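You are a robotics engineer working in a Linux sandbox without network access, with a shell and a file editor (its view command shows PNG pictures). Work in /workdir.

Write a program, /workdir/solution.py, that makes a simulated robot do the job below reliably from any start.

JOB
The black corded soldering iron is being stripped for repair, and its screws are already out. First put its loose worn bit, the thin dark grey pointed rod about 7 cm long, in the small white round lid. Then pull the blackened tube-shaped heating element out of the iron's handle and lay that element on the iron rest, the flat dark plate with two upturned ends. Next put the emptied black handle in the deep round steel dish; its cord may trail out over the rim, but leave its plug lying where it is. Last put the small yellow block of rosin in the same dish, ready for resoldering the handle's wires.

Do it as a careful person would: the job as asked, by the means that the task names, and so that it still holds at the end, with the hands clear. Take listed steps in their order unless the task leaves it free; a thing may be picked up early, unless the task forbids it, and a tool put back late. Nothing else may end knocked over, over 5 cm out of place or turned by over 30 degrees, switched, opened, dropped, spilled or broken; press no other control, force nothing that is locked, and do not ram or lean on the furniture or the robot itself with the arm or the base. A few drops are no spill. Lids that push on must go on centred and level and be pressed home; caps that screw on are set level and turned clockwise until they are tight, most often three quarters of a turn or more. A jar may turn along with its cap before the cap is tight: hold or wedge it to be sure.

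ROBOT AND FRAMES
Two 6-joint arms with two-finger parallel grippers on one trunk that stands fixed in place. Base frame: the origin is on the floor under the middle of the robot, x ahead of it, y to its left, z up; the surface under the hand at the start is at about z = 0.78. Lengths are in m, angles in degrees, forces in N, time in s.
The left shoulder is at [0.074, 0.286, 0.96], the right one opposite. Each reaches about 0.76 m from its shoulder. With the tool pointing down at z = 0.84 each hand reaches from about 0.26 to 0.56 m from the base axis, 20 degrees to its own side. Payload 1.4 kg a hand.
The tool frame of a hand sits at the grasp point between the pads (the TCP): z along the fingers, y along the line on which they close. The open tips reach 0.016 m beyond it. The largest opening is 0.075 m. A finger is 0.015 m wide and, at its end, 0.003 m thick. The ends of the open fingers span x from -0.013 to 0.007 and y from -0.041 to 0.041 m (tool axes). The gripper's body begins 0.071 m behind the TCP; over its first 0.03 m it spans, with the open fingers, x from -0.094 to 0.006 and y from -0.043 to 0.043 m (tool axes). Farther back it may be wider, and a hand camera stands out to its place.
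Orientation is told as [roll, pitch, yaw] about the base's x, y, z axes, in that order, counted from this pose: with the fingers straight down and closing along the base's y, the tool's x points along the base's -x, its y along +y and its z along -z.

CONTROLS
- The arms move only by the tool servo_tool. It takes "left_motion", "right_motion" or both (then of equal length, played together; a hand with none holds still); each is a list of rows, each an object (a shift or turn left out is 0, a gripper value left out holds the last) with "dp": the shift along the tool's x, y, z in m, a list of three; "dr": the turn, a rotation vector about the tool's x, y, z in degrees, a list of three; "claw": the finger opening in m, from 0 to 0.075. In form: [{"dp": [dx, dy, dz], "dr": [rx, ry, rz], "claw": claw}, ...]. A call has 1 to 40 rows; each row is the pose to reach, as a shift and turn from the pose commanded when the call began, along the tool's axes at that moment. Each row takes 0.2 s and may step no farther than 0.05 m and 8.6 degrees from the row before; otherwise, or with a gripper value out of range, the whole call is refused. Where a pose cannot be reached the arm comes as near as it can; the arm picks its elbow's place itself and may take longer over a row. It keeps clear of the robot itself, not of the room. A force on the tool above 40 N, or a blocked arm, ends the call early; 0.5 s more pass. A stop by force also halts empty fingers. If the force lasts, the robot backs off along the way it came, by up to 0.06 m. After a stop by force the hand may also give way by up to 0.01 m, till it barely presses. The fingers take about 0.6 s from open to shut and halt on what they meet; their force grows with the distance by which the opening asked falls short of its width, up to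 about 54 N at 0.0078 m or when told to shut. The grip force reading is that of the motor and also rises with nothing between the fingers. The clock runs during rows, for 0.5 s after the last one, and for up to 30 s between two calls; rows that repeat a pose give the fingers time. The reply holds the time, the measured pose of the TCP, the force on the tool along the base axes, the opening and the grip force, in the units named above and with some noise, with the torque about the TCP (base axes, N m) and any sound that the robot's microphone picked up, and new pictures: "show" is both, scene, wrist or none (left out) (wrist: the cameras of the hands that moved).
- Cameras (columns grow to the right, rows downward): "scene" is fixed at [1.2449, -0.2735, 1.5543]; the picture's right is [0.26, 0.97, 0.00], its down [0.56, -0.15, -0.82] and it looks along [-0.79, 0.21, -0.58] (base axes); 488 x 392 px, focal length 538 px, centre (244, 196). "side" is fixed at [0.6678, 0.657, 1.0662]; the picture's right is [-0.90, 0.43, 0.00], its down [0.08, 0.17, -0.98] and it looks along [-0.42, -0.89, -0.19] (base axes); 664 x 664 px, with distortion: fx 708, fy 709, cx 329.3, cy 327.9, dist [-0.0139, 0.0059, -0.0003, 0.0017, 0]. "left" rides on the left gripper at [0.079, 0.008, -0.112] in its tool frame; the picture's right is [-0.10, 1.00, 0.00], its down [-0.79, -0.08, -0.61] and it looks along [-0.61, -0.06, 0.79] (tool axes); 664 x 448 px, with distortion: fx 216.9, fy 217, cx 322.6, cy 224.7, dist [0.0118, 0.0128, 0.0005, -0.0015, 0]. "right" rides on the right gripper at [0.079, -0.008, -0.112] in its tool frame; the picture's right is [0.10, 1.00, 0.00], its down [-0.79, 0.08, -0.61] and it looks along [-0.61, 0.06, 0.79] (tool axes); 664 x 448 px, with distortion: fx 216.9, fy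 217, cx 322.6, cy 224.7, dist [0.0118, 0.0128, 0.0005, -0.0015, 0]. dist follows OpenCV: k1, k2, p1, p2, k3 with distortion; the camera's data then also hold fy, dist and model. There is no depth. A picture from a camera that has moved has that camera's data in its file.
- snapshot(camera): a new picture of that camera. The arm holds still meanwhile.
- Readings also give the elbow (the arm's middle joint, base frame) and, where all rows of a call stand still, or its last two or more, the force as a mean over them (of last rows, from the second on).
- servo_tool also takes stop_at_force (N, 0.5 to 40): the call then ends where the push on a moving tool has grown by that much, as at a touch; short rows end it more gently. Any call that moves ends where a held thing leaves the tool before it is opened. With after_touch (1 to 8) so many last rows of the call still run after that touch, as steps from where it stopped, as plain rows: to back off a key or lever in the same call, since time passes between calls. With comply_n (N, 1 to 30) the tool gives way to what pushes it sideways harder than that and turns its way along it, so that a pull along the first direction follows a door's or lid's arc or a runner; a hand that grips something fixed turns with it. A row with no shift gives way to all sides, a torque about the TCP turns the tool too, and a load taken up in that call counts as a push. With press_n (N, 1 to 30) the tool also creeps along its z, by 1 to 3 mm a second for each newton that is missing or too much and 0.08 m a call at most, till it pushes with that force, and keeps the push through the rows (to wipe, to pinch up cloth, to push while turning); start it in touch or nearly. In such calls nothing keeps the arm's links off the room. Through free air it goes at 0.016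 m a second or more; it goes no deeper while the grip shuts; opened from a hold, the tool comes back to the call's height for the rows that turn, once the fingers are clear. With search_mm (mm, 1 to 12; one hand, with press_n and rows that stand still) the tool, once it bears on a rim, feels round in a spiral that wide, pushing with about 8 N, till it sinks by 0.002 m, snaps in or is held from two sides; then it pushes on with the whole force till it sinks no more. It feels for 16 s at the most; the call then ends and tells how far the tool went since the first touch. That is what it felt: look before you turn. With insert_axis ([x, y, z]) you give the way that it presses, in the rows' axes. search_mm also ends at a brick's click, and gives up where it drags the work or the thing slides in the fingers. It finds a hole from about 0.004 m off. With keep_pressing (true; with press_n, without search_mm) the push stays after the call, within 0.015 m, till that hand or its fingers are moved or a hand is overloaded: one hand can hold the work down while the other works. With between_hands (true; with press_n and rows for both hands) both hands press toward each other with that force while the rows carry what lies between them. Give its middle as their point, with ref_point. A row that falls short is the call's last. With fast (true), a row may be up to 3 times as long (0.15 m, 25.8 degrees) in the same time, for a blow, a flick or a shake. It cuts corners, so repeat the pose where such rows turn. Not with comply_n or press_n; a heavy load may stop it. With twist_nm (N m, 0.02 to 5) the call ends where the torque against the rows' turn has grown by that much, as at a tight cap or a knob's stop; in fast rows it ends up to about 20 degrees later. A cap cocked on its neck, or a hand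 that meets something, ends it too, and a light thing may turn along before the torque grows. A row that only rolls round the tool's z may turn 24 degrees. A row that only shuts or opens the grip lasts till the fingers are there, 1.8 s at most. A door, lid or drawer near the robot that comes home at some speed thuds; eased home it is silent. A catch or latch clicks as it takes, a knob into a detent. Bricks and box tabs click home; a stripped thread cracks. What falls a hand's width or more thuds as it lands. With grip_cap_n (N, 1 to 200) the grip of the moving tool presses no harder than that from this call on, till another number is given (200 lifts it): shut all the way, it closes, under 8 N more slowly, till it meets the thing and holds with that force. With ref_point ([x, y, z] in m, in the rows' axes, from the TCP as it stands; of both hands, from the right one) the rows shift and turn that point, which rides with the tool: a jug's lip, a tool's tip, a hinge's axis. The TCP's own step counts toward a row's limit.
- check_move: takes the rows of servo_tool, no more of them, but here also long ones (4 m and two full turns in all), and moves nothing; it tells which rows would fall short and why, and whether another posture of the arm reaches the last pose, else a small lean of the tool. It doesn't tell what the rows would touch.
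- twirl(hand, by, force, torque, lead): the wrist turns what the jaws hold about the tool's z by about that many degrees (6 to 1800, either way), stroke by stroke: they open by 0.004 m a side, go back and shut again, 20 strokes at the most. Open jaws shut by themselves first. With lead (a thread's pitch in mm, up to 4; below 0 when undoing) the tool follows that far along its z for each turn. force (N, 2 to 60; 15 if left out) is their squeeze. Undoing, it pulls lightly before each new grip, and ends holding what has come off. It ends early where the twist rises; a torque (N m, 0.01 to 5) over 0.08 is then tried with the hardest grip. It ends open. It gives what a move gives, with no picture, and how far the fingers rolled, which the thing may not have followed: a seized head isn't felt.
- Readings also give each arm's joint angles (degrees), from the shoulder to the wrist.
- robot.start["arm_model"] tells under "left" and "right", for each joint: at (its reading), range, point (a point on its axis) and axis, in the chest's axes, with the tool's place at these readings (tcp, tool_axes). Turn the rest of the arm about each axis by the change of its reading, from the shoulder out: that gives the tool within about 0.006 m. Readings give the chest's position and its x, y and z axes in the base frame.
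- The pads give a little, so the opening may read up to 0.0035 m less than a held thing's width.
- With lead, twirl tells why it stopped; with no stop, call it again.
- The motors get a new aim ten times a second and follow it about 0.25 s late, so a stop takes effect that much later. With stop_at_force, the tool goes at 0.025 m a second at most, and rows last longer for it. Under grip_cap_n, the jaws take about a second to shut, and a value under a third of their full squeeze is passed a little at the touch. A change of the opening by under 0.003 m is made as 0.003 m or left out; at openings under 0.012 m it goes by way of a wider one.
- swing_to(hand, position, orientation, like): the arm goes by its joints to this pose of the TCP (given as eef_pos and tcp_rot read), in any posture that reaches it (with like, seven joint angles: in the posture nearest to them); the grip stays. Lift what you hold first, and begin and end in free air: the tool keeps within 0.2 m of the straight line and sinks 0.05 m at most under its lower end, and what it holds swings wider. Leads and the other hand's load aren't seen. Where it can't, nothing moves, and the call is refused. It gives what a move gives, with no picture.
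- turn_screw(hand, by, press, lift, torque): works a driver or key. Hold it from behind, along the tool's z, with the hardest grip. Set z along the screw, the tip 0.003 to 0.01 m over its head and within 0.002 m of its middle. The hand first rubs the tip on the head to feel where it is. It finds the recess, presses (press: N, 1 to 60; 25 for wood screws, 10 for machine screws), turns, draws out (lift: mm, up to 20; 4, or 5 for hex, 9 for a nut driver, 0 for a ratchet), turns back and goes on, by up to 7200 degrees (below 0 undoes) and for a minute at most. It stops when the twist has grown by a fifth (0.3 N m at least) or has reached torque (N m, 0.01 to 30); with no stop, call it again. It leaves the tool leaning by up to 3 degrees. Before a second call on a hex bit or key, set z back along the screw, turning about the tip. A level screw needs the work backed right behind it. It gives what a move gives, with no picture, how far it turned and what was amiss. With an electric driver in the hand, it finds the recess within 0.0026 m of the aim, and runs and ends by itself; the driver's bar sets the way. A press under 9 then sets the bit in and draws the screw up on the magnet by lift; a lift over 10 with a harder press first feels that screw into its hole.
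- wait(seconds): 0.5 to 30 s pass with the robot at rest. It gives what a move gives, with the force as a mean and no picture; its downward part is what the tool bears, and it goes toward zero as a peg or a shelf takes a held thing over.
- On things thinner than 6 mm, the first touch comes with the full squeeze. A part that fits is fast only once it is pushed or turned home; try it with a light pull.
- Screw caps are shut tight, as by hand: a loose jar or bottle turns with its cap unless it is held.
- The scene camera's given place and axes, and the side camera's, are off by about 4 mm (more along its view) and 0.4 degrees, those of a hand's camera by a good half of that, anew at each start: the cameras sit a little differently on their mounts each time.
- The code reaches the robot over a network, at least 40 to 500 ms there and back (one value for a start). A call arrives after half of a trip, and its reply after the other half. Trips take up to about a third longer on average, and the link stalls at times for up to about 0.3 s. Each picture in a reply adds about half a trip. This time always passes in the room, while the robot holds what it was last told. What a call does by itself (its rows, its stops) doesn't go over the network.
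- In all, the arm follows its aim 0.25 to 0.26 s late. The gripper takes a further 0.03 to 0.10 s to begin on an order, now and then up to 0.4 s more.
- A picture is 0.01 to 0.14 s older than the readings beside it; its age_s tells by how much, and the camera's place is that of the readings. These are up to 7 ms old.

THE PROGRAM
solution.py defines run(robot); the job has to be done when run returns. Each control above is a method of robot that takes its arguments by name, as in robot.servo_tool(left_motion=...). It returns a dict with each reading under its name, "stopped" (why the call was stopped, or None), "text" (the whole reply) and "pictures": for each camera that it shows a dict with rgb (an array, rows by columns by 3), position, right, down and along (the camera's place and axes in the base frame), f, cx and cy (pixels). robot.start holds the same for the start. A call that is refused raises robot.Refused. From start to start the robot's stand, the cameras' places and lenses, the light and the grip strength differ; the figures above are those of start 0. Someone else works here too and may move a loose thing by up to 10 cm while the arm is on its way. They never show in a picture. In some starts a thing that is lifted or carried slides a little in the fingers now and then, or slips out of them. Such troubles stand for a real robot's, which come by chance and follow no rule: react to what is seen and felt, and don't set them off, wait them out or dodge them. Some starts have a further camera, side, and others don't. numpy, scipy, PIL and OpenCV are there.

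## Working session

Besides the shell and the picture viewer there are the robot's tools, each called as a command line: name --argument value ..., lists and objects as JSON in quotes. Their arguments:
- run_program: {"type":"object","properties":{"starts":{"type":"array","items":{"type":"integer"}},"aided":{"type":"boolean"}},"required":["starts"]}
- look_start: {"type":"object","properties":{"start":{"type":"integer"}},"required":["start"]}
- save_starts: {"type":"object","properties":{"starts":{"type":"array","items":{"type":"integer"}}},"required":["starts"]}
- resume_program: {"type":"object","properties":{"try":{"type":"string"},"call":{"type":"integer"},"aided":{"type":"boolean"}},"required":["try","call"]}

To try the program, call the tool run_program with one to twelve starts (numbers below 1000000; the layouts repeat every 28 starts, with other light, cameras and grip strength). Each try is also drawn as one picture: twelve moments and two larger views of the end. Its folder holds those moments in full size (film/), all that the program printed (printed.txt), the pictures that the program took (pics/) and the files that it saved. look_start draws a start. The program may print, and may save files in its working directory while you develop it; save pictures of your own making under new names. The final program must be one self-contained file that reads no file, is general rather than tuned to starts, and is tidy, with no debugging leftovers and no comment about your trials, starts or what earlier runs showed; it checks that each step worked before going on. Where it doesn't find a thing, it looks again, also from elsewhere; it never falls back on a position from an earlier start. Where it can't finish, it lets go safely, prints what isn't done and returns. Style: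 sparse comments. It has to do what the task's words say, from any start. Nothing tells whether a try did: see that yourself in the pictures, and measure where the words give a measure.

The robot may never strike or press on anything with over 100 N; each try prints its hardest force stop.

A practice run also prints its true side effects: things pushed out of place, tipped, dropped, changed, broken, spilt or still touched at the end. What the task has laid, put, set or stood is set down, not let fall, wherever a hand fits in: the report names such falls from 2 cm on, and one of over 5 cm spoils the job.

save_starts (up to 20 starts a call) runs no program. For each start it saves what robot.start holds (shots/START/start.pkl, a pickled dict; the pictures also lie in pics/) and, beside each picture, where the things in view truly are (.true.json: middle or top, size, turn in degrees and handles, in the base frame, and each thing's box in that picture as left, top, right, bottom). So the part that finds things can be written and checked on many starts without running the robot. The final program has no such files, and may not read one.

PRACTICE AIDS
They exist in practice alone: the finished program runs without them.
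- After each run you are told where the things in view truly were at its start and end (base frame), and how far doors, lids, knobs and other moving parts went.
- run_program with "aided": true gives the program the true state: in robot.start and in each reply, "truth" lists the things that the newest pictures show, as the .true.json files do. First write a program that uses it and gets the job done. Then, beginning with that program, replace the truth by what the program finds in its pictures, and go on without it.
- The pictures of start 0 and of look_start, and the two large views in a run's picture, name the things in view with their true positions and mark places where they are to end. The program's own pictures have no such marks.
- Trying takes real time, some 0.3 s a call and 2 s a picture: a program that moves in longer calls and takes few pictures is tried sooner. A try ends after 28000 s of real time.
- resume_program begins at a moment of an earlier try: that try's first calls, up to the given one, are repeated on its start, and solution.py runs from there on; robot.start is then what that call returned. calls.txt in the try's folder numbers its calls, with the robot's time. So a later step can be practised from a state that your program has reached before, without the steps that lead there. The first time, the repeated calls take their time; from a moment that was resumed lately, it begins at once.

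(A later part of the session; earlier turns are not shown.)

```bash
cd /workdir && cat dev/src/g_job.py; cat dev/debug_tail.py
```

```text
# ---------------------------------------------------------------- the job

LOOKOUTS = [(0.30, 0.13, 0.95), (0.40, 0.14, 0.93), (0.36, 0.30, 0.95)]
PARKED = (0.29, 0.32, 0.98)
HOVER = 0.045
TRIES_A_STEP = 7
STEPS = {BIT: "the worn bit is not in the lid", ELEMENT: "the heating element is not on the rest",
         HANDLE: "the handle is not in the dish", ROSIN: "the rosin is not in the dish"}


def centred(in_hand):
    """The pose of a thing in the tool's frame once the pads have laid it square between them."""
    axis = np.abs(in_hand[1, :3]).argmax()
    facing = in_hand[:3, axis] * np.sign(in_hand[1, axis])
    return frame(in_hand[:3, 3] * [1, 0, 1], turn(np.cross(facing, [0, 1, 0])) @ in_hand[:3, :3])


class Job:
    def __init__(self, robot):
        self.rig = Rig(robot)
        self.hands = self.left, self.right = self.rig.hands["left"], self.rig.hands["right"]
        self.scene = Scene()
        self.done, self.set_down, self.missing = set(), set(), set()
        self.stripped = False

    # ---- seeing

    def survey(self):
        rig = self.rig
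        views = [rig.view_of(camera, picture) for camera, picture in rig.robot.start["pictures"].items()]
        for x, y, z in LOOKOUTS:
            goals = {hand: hand.joints_for(tool_pose([x, hand.side * y, z]))[0][0] for hand in self.hands}
            rig.sweep({hand: np.linspace(hand.q, q, 12) for hand, q in goals.items()})
            views += rig.wrist_views(self.hands)
        rig.map_bench(views)
        self.scene.take_in(list(rig.keyframes) or views)

    def observe(self, *hands):
        views = [self.rig.locate(view) for view in self.rig.wrist_views(hands)] + self.rig.fixed_views()
        for shape in list(self.scene.poses):
            self.scene.track(shape, views)
        self.missing &= self.scene.unsure
        for hand in hands:
            if hand.holding:
                self.refit_load(hand, views)
        return views

    def refit_load(self, hand, views):
        x, y, z = hand.pose[:3, :3].T
        freedom = lambda _: [np.r_[0.01 * x, 0, 0, 0], np.r_[0.008 * z, 0, 0, 0], np.r_[0, 0, 0, 0.17 * y], np.r_[0.002 * y, 0, 0, 0]]
        relief = self.scene.relief()
        pose, score = max((fit(hand.holding, hand.load, views, freedom, relief, scales)
                           for scales in ((1, 0.4, 0.15), (2.2, 1, 0.4, 0.15))), key=SCORE)
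        if score > hand.holding.sure - 0.08:
            hand.in_hand = centred(inverse(hand.pose) @ pose)

    def find(self, shape):
        """Look from further places for a thing that is not where it was thought to be."""
        scene, views = self.scene, []
        if shape in scene.poses and shape not in self.missing:
            return
        spots = [tool_pose([x, side * y, z]) for x, y, z in LOOKOUTS for side in SIDES.values()]
        if shape in scene.poses:
            last = scene.poses[shape]
            spots = [tool_pose(last[:3, 3] + [-0.01, 0, 0.11], yaw, 20) for yaw in (0, -50, 50)] \
                + sorted(spots, key=lambda spot: flat_gap(spot, last))
        for spot in spots:
            costs = {hand: posture_cost(hand, spot[None], FULL_OPEN, scene.relief())[0] for hand in self.hands}
            hand = min(costs, key=lambda h: costs[h] + 3 * bool(h.holding) - 4 * h.side * spot[1, 3])
            if costs[hand] > 10:
                continue
            if hand.holding:
                self.put(hand)
            self.make_room(hand, spot)
            self.go(hand, spot, FULL_OPEN)
            views = [view for view in views if view.located][-3:] + self.observe(hand)
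            if not scene.sure(shape):
                scene.search(shape, views)
            if scene.sure(shape):
                self.missing.discard(shape)
                return
        raise Setback(f"the {shape.name} is nowhere to be seen")

    def check(self, shape):
        self.done.discard(shape)
        for thing in (HOME[shape], shape):
            self.missing |= {thing} & self.scene.unsure
            self.find(thing)
        if not self.scene.at_home(shape):
            raise Setback(STEPS[shape])
        self.done.add(shape)

    # ---- planning

    def best_target(self, hand, in_hand, width, targets, relief):
        """The best of some poses for a thing that is held so, and its cost."""
        poses, costs = targets
        tools = off_floor(poses @ inverse(in_hand), self.scene.floor_at(poses[0]), width)
        costs = costs + posture_cost(hand, tools, width + 0.008, relief) + 3 * (tools[:, 2, 0] + 0.42) ** 2
        if hand.holding:
            costs += 0.15 * np.linalg.norm(turn_of(tools[:, :3, :3] @ hand.pose[:3, :3].T), axis=1)
        return poses[costs.argmin()], costs.min()

    def choose_grasp(self, shape, hands, then):
        """The cost, hand, grasp and width that suit both the thing where it lies and what `then` rates."""
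        grip, pose, relief = GRIPS[shape], self.scene.poses[shape], self.scene.relief(shape)
        grasps, widths, dislikes = grip.choices()
        options = []
        for hand, width in itertools.product(hands, set(widths)):
            index = np.flatnonzero(widths == width)
            tools = off_floor(pose @ grasps[index], self.scene.floor_at(pose) - 0.0005, width + grip.slack)
            costs = dislikes[index] + posture_cost(hand, tools, width + grip.slack, relief)
            options += [(cost, hand, inverse(pose) @ tool, width) for cost, tool in zip(costs, tools)]
        best = (np.inf, None, None, None)
        for cost, hand, grasp, width in sorted(options, key=COST)[:40]:
            if cost < best[0]:
                best = min(best, (cost + then(hand, inverse(grasp), width), hand, grasp, width), key=COST)
        return best

    def plan_pull(self, hand, in_hand, width):
        """The cost, the tool pose for holding the iron out, and the other hand's grasp on its element."""
        scene, helper, relief = self.scene, self.rig.other(hand), self.scene.relief(IRON)
        middle = frame(scene.first_poses[:, :3, 3].mean(0))
        irons = np.array([frame([x, y, BENCH + 0.06], about("z", yaw * helper.side)) for x in np.arange(0.28, 0.47, 0.03)
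                          for y in np.arange(-0.12, 0.13, 0.04) for yaw in (70, 85, 100)])
        tools, recoil = irons @ inverse(in_hand), 0.08 * irons[:, :3, 0]
        costs = relief.crowding(moved(irons, thing_cloud(IRON))) + 8 * flat_gap(irons @ ELEMENT_SEAT, middle)
        costs += posture_cost(hand, tools, width, relief) + posture_cost(hand, shifted(tools, -recoil), width, relief) / 2
        if ROSIN in scene.poses:
            costs += 20 * np.maximum(0.11 - flat_gap(irons @ frame([-0.1, 0, 0]), scene.poses[ROSIN]), 0)
        best = np.argsort(costs)[:30]
        irons, tools, recoil, costs = irons[best], tools[best], recoil[best], costs[best]
        own = cKDTree(moved(inverse(in_hand), hand_cloud(round(width, 3))))
        grasps, (thickness, *_), dislikes = GRIPS[ELEMENT].choices()
        opening, options = thickness + GRIPS[ELEMENT].slack, []
        for grasp, dislike in zip(ELEMENT_SEAT @ grasps, dislikes):
            if grasp[0, 0] > 0 and own.query(moved(grasp, hand_cloud(opening)))[0].min() > 0.025:
                total = costs + dislike + posture_cost(helper, irons @ grasp, opening, relief)
                total += posture_cost(helper, shifted(irons @ grasp, recoil), opening, relief) / 2
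                total += self.best_target(helper, inverse(grasp) @ ELEMENT_SEAT, thickness, scene.homes(ELEMENT), relief)[1]
                options.append((total.min(), tools[total.argmin()], grasp))
        return min(options, key=COST, default=(np.inf, None, None))

    # ---- moving

    def go(self, hand, goal, claw=None):
        other = self.rig.other(hand)
        in_the_way = [moved(other.pose, other.cloud())] if other.holding and other.holding is not IRON else []
        self.rig.travel(hand, goal, self.scene.relief(also=in_the_way), claw)

    def park(self, hand):
        x, y, z = PARKED
        goal = tool_pose([x, hand.side * y, z])
        if differ(hand.pose, goal, 0.03, 15):
            self.go(hand, goal)

    def make_room(self, hand, goal):
        other = self.rig.other(hand)
        if other.holding and flat_gap(other.load, goal) < 0.22:
            self.put(other)
        if not other.holding:
            self.park(other)

    def approach(self, hand, goal, heights, watched):
        """Come down on a goal in stages, looking before each; false if a watched thing has moved."""
        scene, top = self.scene, hand.pose[2, 3]
        planned = {shape: scene.poses[shape] for shape in watched}
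        for stage, height in enumerate(heights):
            self.observe(hand)
            if stage == 0 and watched and watched[0] in scene.unsure:
                self.missing.add(watched[0])
                raise Setback(f"the {watched[0].name} is not where it was")
            if any(differ(pose, scene.poses[shape], 0.007, 8) for shape, pose in planned.items()):
                self.rig.close_in(hand, shifted(hand.pose, (top - hand.pose[2, 3]) * UP))
                return False
            self.rig.close_in(hand, shifted(goal(), height * UP), exactly=stage >= 1)
        return True

    def pick(self, shape, hands, then):
        scene = self.scene
        for _ in range(5):
            cost, hand, grasp, width = self.choose_grasp(shape, [h for h in hands if not h.holding], then)
            if hand is None:
                raise Setback(f"no grasp suits the {shape.name}")
            goal = lambda: scene.poses[shape] @ grasp
            self.make_room(hand, goal())
            self.go(hand, shifted(goal(), HOVER * UP), width + GRIPS[shape].slack)
            if self.approach(hand, goal, (0.012, 0.0, 0.0), [shape]):
                self.rig.grip(hand, 0.0)
                if not width - 0.0045 < hand.opening < width + 0.004:
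                    raise Setback(f"the fingers did not close on the {shape.name}")
                hand.holding, hand.in_hand = shape, centred(inverse(hand.pose) @ scene.poses.pop(shape))
                self.set_down.discard(shape)
                self.rig.slide(hand, shifted(hand.pose, 0.02 * UP), 0.008)
                self.observe(hand)
                return hand
        raise Setback(f"the {shape.name} does not keep still")

    def put(self, hand, vessel=None):
        """Set a hand's load down in a vessel, or else on the open bench."""
        scene, shape = self.scene, hand.holding
        watched = [vessel] + [s for s in scene.poses if HOME.get(s) is vessel] if vessel else []
        lift = max(vessel.height - FLOORS[vessel] + 0.012, 0.022) if vessel else 0.022
        for _ in range(5):
            targets = scene.homes(shape) if vessel else scene.free_spots(shape, hand.load)
            target, _ = self.best_target(hand, hand.in_hand, hand.opening, targets, scene.relief())
            anchor = lambda: scene.poses[vessel][:3, 3] if vessel else 0
            offset = shifted(target, -anchor())
            goal = lambda: off_floor(shifted(offset, anchor()) @ inverse(hand.in_hand), scene.floor_at(target), hand.opening)
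            self.go(hand, shifted(goal(), lift * UP))
            if self.approach(hand, goal, (lift / 2 + 0.003, 0.005, -0.0015), watched):
                self.let_go(hand)
                self.set_down.add(shape)
                self.observe(hand)
                return
        raise Setback(f"found no steady place for the {shape.name}")

    def let_go(self, hand):
        if hand.holding:
            self.scene.expect(hand.holding, hand.load)
        hand.holding = None
        self.rig.grip(hand, min(hand.opening + 0.011, FULL_OPEN))
        self.rig.slide(hand, shifted(hand.pose, 0.06 * UP), 0.012)

    # ---- the steps

    def strip(self):
        """Hold the iron out with one hand and pull its element out with the other."""
        rig, hand, helper = self.rig, self.right, self.left
        if helper.holding:
            self.put(helper)
        if not hand.holding:
            self.find(IRON)
            self.pick(IRON, [hand], lambda *grasp: self.plan_pull(*grasp)[0])
        _, tool, grasp = self.plan_pull(hand, hand.in_hand, hand.opening)
        if tool is None:
            self.put(hand)
            raise Setback("the grip on the iron leaves no room for the other hand")
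        self.go(hand, tool)
        self.observe(hand)
        (thickness, *_), slack = GRIPS[ELEMENT].widths.values(), GRIPS[ELEMENT].slack
        self.go(helper, hand.load @ grasp @ frame([0, 0, -0.055]), thickness + slack)
        for back in (0.025, 0.0, 0.0):
            self.observe(helper, hand)
            rig.close_in(helper, hand.load @ grasp @ frame([0, 0, -back]), exactly=back == 0)
        rig.grip(helper, 0.0)
        if abs(helper.opening - thickness) > 0.003:
            raise Setback("the fingers did not close on the element")
        helper.holding, helper.in_hand = ELEMENT, centred(inverse(helper.pose) @ hand.load @ ELEMENT_SEAT)
        self.pull_apart()
        self.observe(helper, hand)

    def pull_apart(self):
        """Draw the hands apart a little at a time, high enough for their recoil."""
        rig, relief, axis = self.rig, self.scene.relief(), self.right.load[:3, 0]
        ways = {self.right: -axis, self.left: axis}
        began = {hand: hand.pose for hand in ways}
        spread_by = lambda gap, lift: {
            hand: hand.way_through(shifted(began[hand], way * gap / 2 + lift * UP), hand.q) for hand, way in ways.items()}
        rig.heard, lift = "", 0.0
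        for _ in range(20):
            spread = sum((hand.pose[:3, 3] - began[hand][:3, 3]) @ way for hand, way in ways.items())
            recoils = [moved(hand.true_poses(hand.q + hand.lag)[0], hand.cloud()) for hand in ways]
            lift += max(0, max(map(relief.sunk, recoils)) + 0.012)
            rig.play(spread_by(spread + 0.017, lift), 0.006, keep_load=True)
            if self.came_apart():
                self.right.holding, self.stripped = HANDLE, True
                rig.play(spread_by(0.08, 0), 0.012)
                return
        raise Setback("the element does not come out")

    def came_apart(self):
        gap = apart(self.left.load, self.right.load @ ELEMENT_SEAT)[0]
        return "pop" in self.rig.heard or gap > 0.06 and not (self.left.empty or self.right.empty)

    def deliver(self, shape):
        scene, vessel = self.scene, HOME[shape]
        self.find(vessel)
        if shape is ELEMENT and not self.stripped:
            self.strip()
        hand = next((hand for hand in self.hands if hand.holding is shape), None)
        if hand is None:
            self.find(shape)
            if not (shape in self.set_down and scene.at_home(shape)):
                targets, relief = scene.homes(shape), scene.relief(shape)
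                hand = self.pick(shape, self.hands, lambda *grasp: self.best_target(*grasp, targets, relief)[1])
        if hand:
            if not self.rig.other(hand).holding:
                self.park(self.rig.other(hand))
            self.put(hand, vessel)
        self.check(shape)

    def review(self):
        for hand in self.hands:
            self.park(hand)
        self.observe(*self.hands)
        for shape in STEPS:
            self.check(shape)

    def recover(self):
        """Work out what each hand still has, take the strain off, and look again."""
        left, right = self.hands
        if right.holding is IRON and left.holding is ELEMENT:
            if self.came_apart():
                right.holding, self.stripped = HANDLE, True
            elif right.empty and not left.empty:
                right.holding, left.holding, left.in_hand = None, IRON, left.in_hand @ inverse(ELEMENT_SEAT)
            else:
                left.holding = None
        for hand in self.hands:
            if hand.holding and hand.empty:
                self.scene.expect(hand.holding, hand.load)
                self.missing.add(hand.holding)
                hand.holding = None
        self.rig.play({hand: hand.q[None] for hand in self.hands}, 0.012)
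        for hand in self.hands:
            if not hand.holding and hand.pose[2, 3] < BENCH + 0.1:
                self.let_go(hand)
        self.observe(*self.hands)

    def work(self):
        self.survey()
        setbacks = collections.Counter()
        while max(setbacks.values(), default=0) < TRIES_A_STEP:
            try:
                if setbacks:
                    self.recover()
                for shape in STEPS:
                    if shape not in self.done:
                        self.deliver(shape)
                return self.review()
            except (Setback, self.rig.robot.Refused) as trouble:
                print(f"Setback: {trouble}.")
                setbacks[len(self.done)] += 1

    def wind_up(self):
        """Set down whatever is still held and take the hands away."""
        for _ in range(3):
            try:
                if any(hand.holding for hand in self.hands) or len(self.done) < len(STEPS):
                    self.recover()
                for hand in self.hands:
                    if hand.holding:
                        self.put(hand)
                    self.park(hand)
                return
            except (Setback, self.rig.robot.Refused) as trouble:
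                print(f"Setback: {trouble}.")


def run(robot):
    job = Job(robot)
    try:
        job.work()
    except (Setback, robot.Refused) as trouble:
        print(f"Giving up: {trouble}.")
    job.wind_up()
    undone = [text for shape, text in STEPS.items() if shape not in job.done]
    print(f"Not done: {'; '.join(undone)}." if undone else "All four steps are done.")


# ================= development only =================
import pickle, traceback, time
np.set_printoptions(suppress=True, linewidth=200, precision=1, legacy='1.25')
_LOG, _VIEWS, _TRUTH = [], [], {}
_NAMES = {'bit': 'old soldering bit', 'iron': 'soldering iron', 'handle': 'soldering iron', 'element': 'iron heating element',
          'rosin': 'block of rosin', 'lid': 'cloudy tub lid', 'dish': 'steel parts dish', 'rest': 'soldering iron rest'}


def _strip(r):
    r = dict(r)
    if 'pictures' in r:
        r['pictures'] = {c: {k: v for k, v in p.items() if k != 'rgb'} for c, p in r['pictures'].items()}
    return r


_GOAL = {}
def _miss(h, r):
    g = _GOAL.pop(h, None)
    return '' if g is None else f" miss={(np.array(r[h + '_eef_pos']) - g) * 1000}"


_play = Rig.play
def _played(rig, joints, *a, **k):
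    for hand, q in joints.items(): _GOAL[hand.name] = hand.chain.forward(q[-1])[0][0, :3, 3]
    return _play(rig, joints, *a, **k)
Rig.play = _played


class _Proxy:
    def __init__(self, robot):
        self._r, self.start, self.Refused, self.n = robot, robot.start, robot.Refused, 0
        _LOG.append(('start', {}, _strip(robot.start)))
        for t in robot.start.get('truth') or []: _TRUTH[t['name']] = t

    def __getattr__(self, name):
        def call(**k):
            self.n += 1
            r = getattr(self._r, name)(**k)
            _LOG.append((name, k, _strip(r)))
            for t in r.get('truth') or []: _TRUTH[t['name']] = t
            if r.get('stopped'): print('STOPPED', r['stopped'])
            if name == 'servo_tool' and (k.get('show') != 'wrist' or r.get('heard')):
                for h in SIDES:
                    if h + '_motion' in k:
                        rows = k[h + '_motion']
                        print(f"   [{self.n}] t={r['time_s']} {h} rows={len(rows)} pos={np.array(r[h + '_eef_pos']) * 1000} rot={r[h + '_tcp_rot']} F={r[h + '_contact_force']} w={r[h + '_grip_width'] * 1000:.1f} {r['stopped'] or ''}{_miss(h, r)}",
                              *[f"{kk}={v}" for kk, v in r.items() if 'sound' in kk or 'heard' in kk], *[f"{kk}={v}" for kk, v in k.items() if 'motion' not in kk and kk != 'show'])
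            return r
        return call


def _wrap(cls, name, after):
    inner = getattr(cls, name)
    def outer(self, *a, **k):
        out = inner(self, *a, **k)
        after(self, out, *a, **k)
        return out
    setattr(cls, name, outer)


_SCORES = {}
_fit = fit
def fit(shape, *a, **k):
    out = _fit(shape, *a, **k)
    _SCORES.setdefault(shape.name, []).append(round(float(out[1]), 2))
    return out


def _err(name, pose):
    t = _TRUTH.get(_NAMES[name])
    e = '' if not t else f" err={(pose[:3, 3] - t['centre'])[:2 if name in ('lid', 'dish', 'rest') else 3] * 1000}"
    return f"{name} {pose[:3, 3] * 1000} h={heading(pose):.0f} s={np.degrees(np.arcsin(pose[2, 0])):.0f}{e} {_SCORES.get(name, [])[:7]}"


_SHOWN = {}
def _state(job, out, *a, **k):
    sc_ = job.scene
    for s, p in sc_.poses.items():
        sc = _SCORES.get(s.name, [1])
        if s not in _SHOWN or apart(_SHOWN[s], p)[0] > 0.0015 or s in sc_.unsure or 0 < sc[0] < s.sure:
            print('      ', _err(s.name, p), 'UNSURE' if s in sc_.unsure else '')
            _SHOWN[s] = p
    for h in job.hands:
        if h.holding:
            _SHOWN.pop(h.holding, None)
            if h.holding.name in _SCORES: print('       HELD', _err(h.holding.name, h.load), 'in_hand', h.in_hand[:3, 3] * 1000, f'{np.degrees(np.arcsin(h.in_hand[2, 0])):.1f}')
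    _LOG.append(('state', job.rig.robot.n, {'poses': {s.name: p for s, p in sc_.poses.items()}, 'truth': dict(_TRUTH), 'scores': dict(_SCORES),
                 'held': {h.holding.name: h.load for h in job.hands if h.holding}}))
    _SCORES.clear()


def _viewed(rig, view, camera, picture):
    view.n = rig.robot.n
    _VIEWS.append(dict(n=view.n, camera=camera, pose=view.pose, hands={h.name: (h.pose, h.opening) for h in rig.hands.values()}))
    view.record = _VIEWS[-1]


_locate = Rig.locate
def _located(rig, view):
    hand = rig.hands[view.camera]; before = hand.pose
    _locate(rig, view)
    view.record.update(pose=view.pose, located=view.located); view.record['hands'][hand.name] = (hand.pose, hand.opening)
    print(f"     look[{view.n}] {hand.name} {'' if view.located else 'UNLOCATED '}shift={twist_between(before, hand.pose)[:3] * 1000} {apart(before, hand.pose)[1]:.1f}deg keys={len(rig.keyframes)}")
    return view


def _mapped(rig, out, views):
    for v in views: v.record.update(pose=v.pose, located=v.located)
    print('map', ' '.join(v.camera + ('' if v.located else '-UNLOCATED') for v in views), [(h.name, np.degrees(h.offset)) for h in rig.hands.values()])


def _announce(name):
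    inner = getattr(Job, name)
    def outer(self, *a, **k):
        print('==', name, *[x.name for x in a if hasattr(x, 'name')])
        return inner(self, *a, **k)
    setattr(Job, name, outer)


Rig.locate = _located
_wrap(Rig, 'view_of', _viewed)
_wrap(Rig, 'map_bench', _mapped)
_wrap(Job, 'observe', _state)
_wrap(Job, 'survey', _state)
_wrap(Scene, 'search', lambda sc, out, shape, v: v and print('       search', shape.name, sc.sure(shape), _SCORES.get(shape.name, [])[-10:]))
_wrap(Job, 'choose_grasp', lambda job, out, shape, *a: print('GRASP', shape.name, round(out[0], 2), *((out[1].name, out[2][:3, 3] * 1000, out[2][:3, 2] * 10, out[3]) if out[1] else ())))
for _n in ('pick', 'put', 'strip', 'pull_apart', 'review', 'recover', 'wind_up'): _announce(_n)
_run = run


def run(robot):
    t0 = time.process_time()
    try:
        _run(_Proxy(robot))
    except Exception:
        print(traceback.format_exc())
    finally:
        print('cpu', round(time.process_time() - t0), 'calls', len([e for e in _LOG if e[0] != 'state']), 'pictures', len(_VIEWS))
        pickle.dump((_LOG, _VIEWS), open('log.pkl', 'wb'))
```

```bash
cd /workdir && cat dev/lib.py dev/v.py dev/v2.py dev/sub.py dev/build.py
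```

```text
import glob,pickle,json,time,sys
for f in sorted(glob.glob('/workdir/dev/src/*.py')): exec(compile(open(f).read(),f,'exec'))
np.set_printoptions(suppress=True,linewidth=220,legacy='1.25',precision=4)
def start(s): return pickle.load(open(f'/workdir/shots/{s}/start.pkl','rb'))
def truth(s):
    T={}
    for f in glob.glob(f'/workdir/shots/{s%4}/pics/*.true.json'):
        for t in json.load(open(f))['things']: T[t['name']]=t
    return T
def draw(view,items,K=3,size=(480,360),centre=None,gamma=0.7):
    c=view.project((items[0][1][:3,3] if centre is None else centre)[None])[0]
    A=np.array([[K,0,size[0]/2-K*c[0]],[0,K,size[1]/2-K*c[1]]])
    im=cv2.warpAffine((255*(view.rgb[:,:,::-1]/255)**gamma).astype('u1'),A,size,flags=cv2.INTER_CUBIC)
    for shape,pose in items:
        P,N=outline(view.project,shape.solids(pose),len(shape.parts),6/K)
        for u in view.project(P)@A[:,:2].T+A[:,2]:
            cv2.circle(im,(int(round(u[0])),int(round(u[1]))),1,(0,255,0),-1)
    return im
def sheet(ims,cols,out='/workdir/dev/m1.png'):
    h=max(i.shape[0] for i in ims); w=max(i.shape[1] for i in ims)
    M=np.zeros((h*((len(ims)+cols-1)//cols),w*cols,3),np.uint8)
    for k,i in enumerate(ims): M[k//cols*h:k//cols*h+i.shape[0],k%cols*w:k%cols*w+i.shape[1]]=i
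    cv2.imwrite(out,M)
def label(im,t):
    cv2.putText(im,str(t),(4,16),0,0.5,(0,0,0),3); cv2.putText(im,str(t),(4,16),0,0.5,(0,255,255),1); return im
SH={s.name:s for s in (BIT,IRON,HANDLE,ELEMENT,ROSIN,LID,DISH,REST)}
class Run:
    def __init__(self,tag):
        self.dir=sorted(glob.glob(f'/workdir/runs/{tag}*'))[0]
        self.log,self.recs=pickle.load(open(self.dir+'/log.pkl','rb'))
        files=sorted(glob.glob(self.dir+'/pics/*.png'),key=lambda f:int(f.split('/')[-1].split('_')[0]))
        self.pics={(0,c):(p,f'{self.dir}/pics/000_{c}.png') for c,p in self.log[0][2]['pictures'].items()}
        files=[f for f in files if not f.split('/')[-1].startswith('000_')]
        n=0; self.calls={}
        for name,k,r in self.log[1:]:
            if name=='state': continue
            n+=1; self.calls[n]=(name,k,r)
            for c,p in (r.get('pictures') or {}).items():
                f=next(f for f in files if f.endswith(c+'.png')); files.remove(f); self.pics[(n,c)]=(p,f)
        self.states={k:r for name,k,r in self.log if name=='state'}
    def picture(self,n,c):
        p,f=self.pics[(n,c)]; return {**p,'rgb':cv2.imread(f)[:,:,::-1].copy()}
    def view(self,n,c=None):
        r=next(r for r in self.recs if r['n']==n and c in (None,r['camera']))
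        v=View(r['camera'],self.picture(n,r['camera'])); v.pose=r['pose']; v.n=n; v.hands=r['hands']; v.located=r.get('located')
        v.clear=1-v.cover([moved(p,q) for h,(p,o) in r['hands'].items() for q in hand_parts(o)+CAMERA_PARTS*(h!=v.camera)],5)
        return v
    def state(self,n):
        k=min([k for k in self.states if k>=n] or [max(self.states)]); s=self.states[k]; return {**s['poses'],**s['held']},s['truth']
    def numbers(self,cams=('left','right','side','scene')): return [r['n'] for r in self.recs if r['camera'] in cams and r['n']>0]
def zoomed(view,shape,pose,size=(480,360),fill=0.7,extra=(),gamma=0.7):
    ext=np.ptp(view.project(np.concatenate(shape.solids(pose))),axis=0); K=float(np.clip(fill*min(size[0]/ext[0],size[1]/ext[1]),0.6,8))
    return label(draw(view,[(shape,pose),*extra],K,size,gamma=gamma),f'{view.n} {view.camera} x{K:.1f}')
# v.py RUN SHAPE n n n ...   (SHAPE 'all' shows whole pictures; prefix '-' hides outlines)
exec(open('/workdir/dev/lib.py').read())
R=Run(sys.argv[1]); name=sys.argv[2]; bare=name.startswith('-'); name=name.lstrip('-'); ims=[]
for a in sys.argv[3:]:
    n=int(a); v=R.view(n); P,T=R.state(n)
    if name=='all':
        im=np.ascontiguousarray((255*(v.rgb[:,:,::-1]/255)**0.8).astype('u1'))
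        for k,p in ({} if bare else P).items():
            if v.local(p[:3,3])[2]>0.03:
                for u in v.project(outline(v.project,SH[k].solids(p),len(SH[k].parts),6)[0]): cv2.circle(im,(int(round(u[0])),int(round(u[1]))),1,(0,255,0),-1)
        if im.shape[0]>448: im=cv2.resize(im,None,fx=448/im.shape[0],fy=448/im.shape[0],interpolation=cv2.INTER_AREA)
        ims.append(label(im,f'{n} {v.camera}'))
    else:
        sh=SH[name]
        if bare: sh=Shape('x',[],DARK,unseen=sh.parts); outline=lambda *a:(np.zeros((0,3)),None)
        ims.append(zoomed(v,sh,P[name],size=(520,390)))
sheet(ims,3 if name!='all' else 2)
exec(open('/workdir/dev/lib.py').read())
R=Run(sys.argv[1]); ims=[]
for a in sys.argv[2:]:
    name,n=a.split(':'); v=R.view(int(n)); P,T=R.state(int(n)); ims.append(zoomed(v,SH[name],P[name],size=(480,330),fill=0.8))
sheet(ims,4)
def sub(path, old, new, count=1):
    path = path if path.startswith('/') else '/workdir/dev/src/' + path
    s=open(path).read(); assert old in s, (path, old); open(path,'w').write(s.replace(old,new,count))
import glob,sys
s=''.join(open(f).read() for f in sorted(glob.glob('/workdir/dev/src/*.py')))
if 'final' not in sys.argv: s+=open('/workdir/dev/debug_tail.py').read()
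open('/workdir/solution.py','w').write(s)
compile(s,'solution.py','exec'); print(len(s.splitlines()),'lines')
```

```bash
cd /workdir && grep -n -E "STOPPED|Setback|^==|GRASP|Giving|Not done|All four" runs/007_start4/printed.txt | cut -c1-260
```

```text
20:== pick bit
21:GRASP bit 0.55 left [-3.5  0.  13. ] [  0.3  -0.  -10. ] 0.007
27:GRASP bit 17.6 left [-0.7  0.  12.8] [-1.7  0.  -9.8] 0.007
42:Setback: the fingers did not close on the bit.
43:== recover
53:== pick bit
54:GRASP bit 0.14 left [-7.   0.  12.8] [ 3.1 -0.  -9.5] 0.007
72:== put left lid
93:== strip
94:== pick iron
95:GRASP iron 4.16 right [-25.    0.    3.9] [ 2.6 -0.  -9.7] 0.024
111:STOPPED stopped in row 8 (right hand): the held thing left the tool; the commanded pose is now the measured one
113:Setback: the iron slipped out of the right hand.
114:== recover
122:== strip
123:== pick iron
124:GRASP iron 16.6 right [-24.3   0.    4. ] [  0.9   0.  -10. ] 0.024
161:== pull_apart
178:== put left rest
183:STOPPED stopped in row 4 (left hand): the force on the tool passed its limit at 47 N (the readings are from after the stop); the commanded pose is now the measured one
185:Setback: a move was stopped: stopped in row 4 (left hand): the force on the tool passed its limit at 47 N (the readings are from after the stop); the commanded pose is now the measured one.
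186:== recover
193:== put left rest
200:STOPPED stopped in row 5 (left hand): the force on the tool passed its limit at 57 N (the readings are from after the stop); the commanded pose is now the measured one
202:Setback: a move was stopped: stopped in row 5 (left hand): the force on the tool passed its limit at 57 N (the readings are from after the stop); the commanded pose is now the measured one.
203:== recover
210:== put left rest
214:STOPPED stopped in row 6 (left hand): the arm was blocked (hand on something outside); the commanded pose is now the measured one
216:Setback: a move was stopped: stopped in row 6 (left hand): the arm was blocked (hand on something outside); the commanded pose is now the measured one.
217:== recover
224:== put left rest
246:== put right dish
272:== pick rosin
273:GRASP rosin 1.69 right [ 0.  -5.5 11.2] [ 0.   4.4 -9. ] 0.035
298:== put right dish
327:== review
333:== wind_up
334:All four steps are done.
```

```bash
cd /workdir && grep -n -E "STOPPED|Setback|^==|GRASP|Giving|Not done|All four" runs/007_start3/printed.txt | cut -c1-200 | head -60
```

```text
20:== pick bit
21:GRASP bit 0.14 left [-7.   0.  12.8] [ 3.1  0.  -9.5] 0.007
36:== put left lid
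57:== strip
58:== pick iron
59:GRASP iron 0.68 right [-26.3   0.    3.3] [ 5.7  0.  -8.2] 0.024
99:== pull_apart
112:== put left rest
152:Setback: the heating element is not on the rest.
153:== recover
160:== pick element
161:GRASP element 141.04 left [8.6 0.  7.3] [ 4.2 -0.  -9.1] 0.013
162:== put right
183:Setback: the left arm cannot reach its goal.
184:== recover
190:== pick element
191:GRASP element 6.61 right [ 4.6 -0.   6.6] [-5.7  0.  -8.2] 0.013
197:Setback: the element is not where it was.
198:== recover
226:== pick element
227:GRASP element 4.39 left [-4.6  0.   6.6] [ 5.7  0.  -8.2] 0.013
241:GRASP element 10.46 left [-5.7  0.   5.7] [ 7.1 -0.  -7.1] 0.013
249:GRASP element 2.67 left [-4.6  0.   6.6] [ 5.7 -0.  -8.2] 0.013
254:GRASP element 13.63 left [-3.4  0.   7.3] [ 4.2  0.  -9.1] 0.013
267:Setback: the fingers did not close on the element.
268:== recover
275:== pick element
276:GRASP element 3.97 left [8.6 0.  7.3] [ 4.2 -0.  -9.1] 0.013
286:Setback: the fingers did not close on the element.
287:== recover
294:== pick element
295:GRASP element 4.04 left [8.6 0.  7.3] [ 4.2 -0.  -9.1] 0.013
304:Setback: the fingers did not close on the element.
305:== recover
312:== pick element
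313:GRASP element 3.83 left [8.6 0.  7.3] [ 4.2 -0.  -9.1] 0.013
325:Setback: the fingers did not close on the element.
326:== wind_up
327:== recover
337:Not done: the heating element is not on the rest; the handle is not in the dish; the rosin is not in the dish.
```

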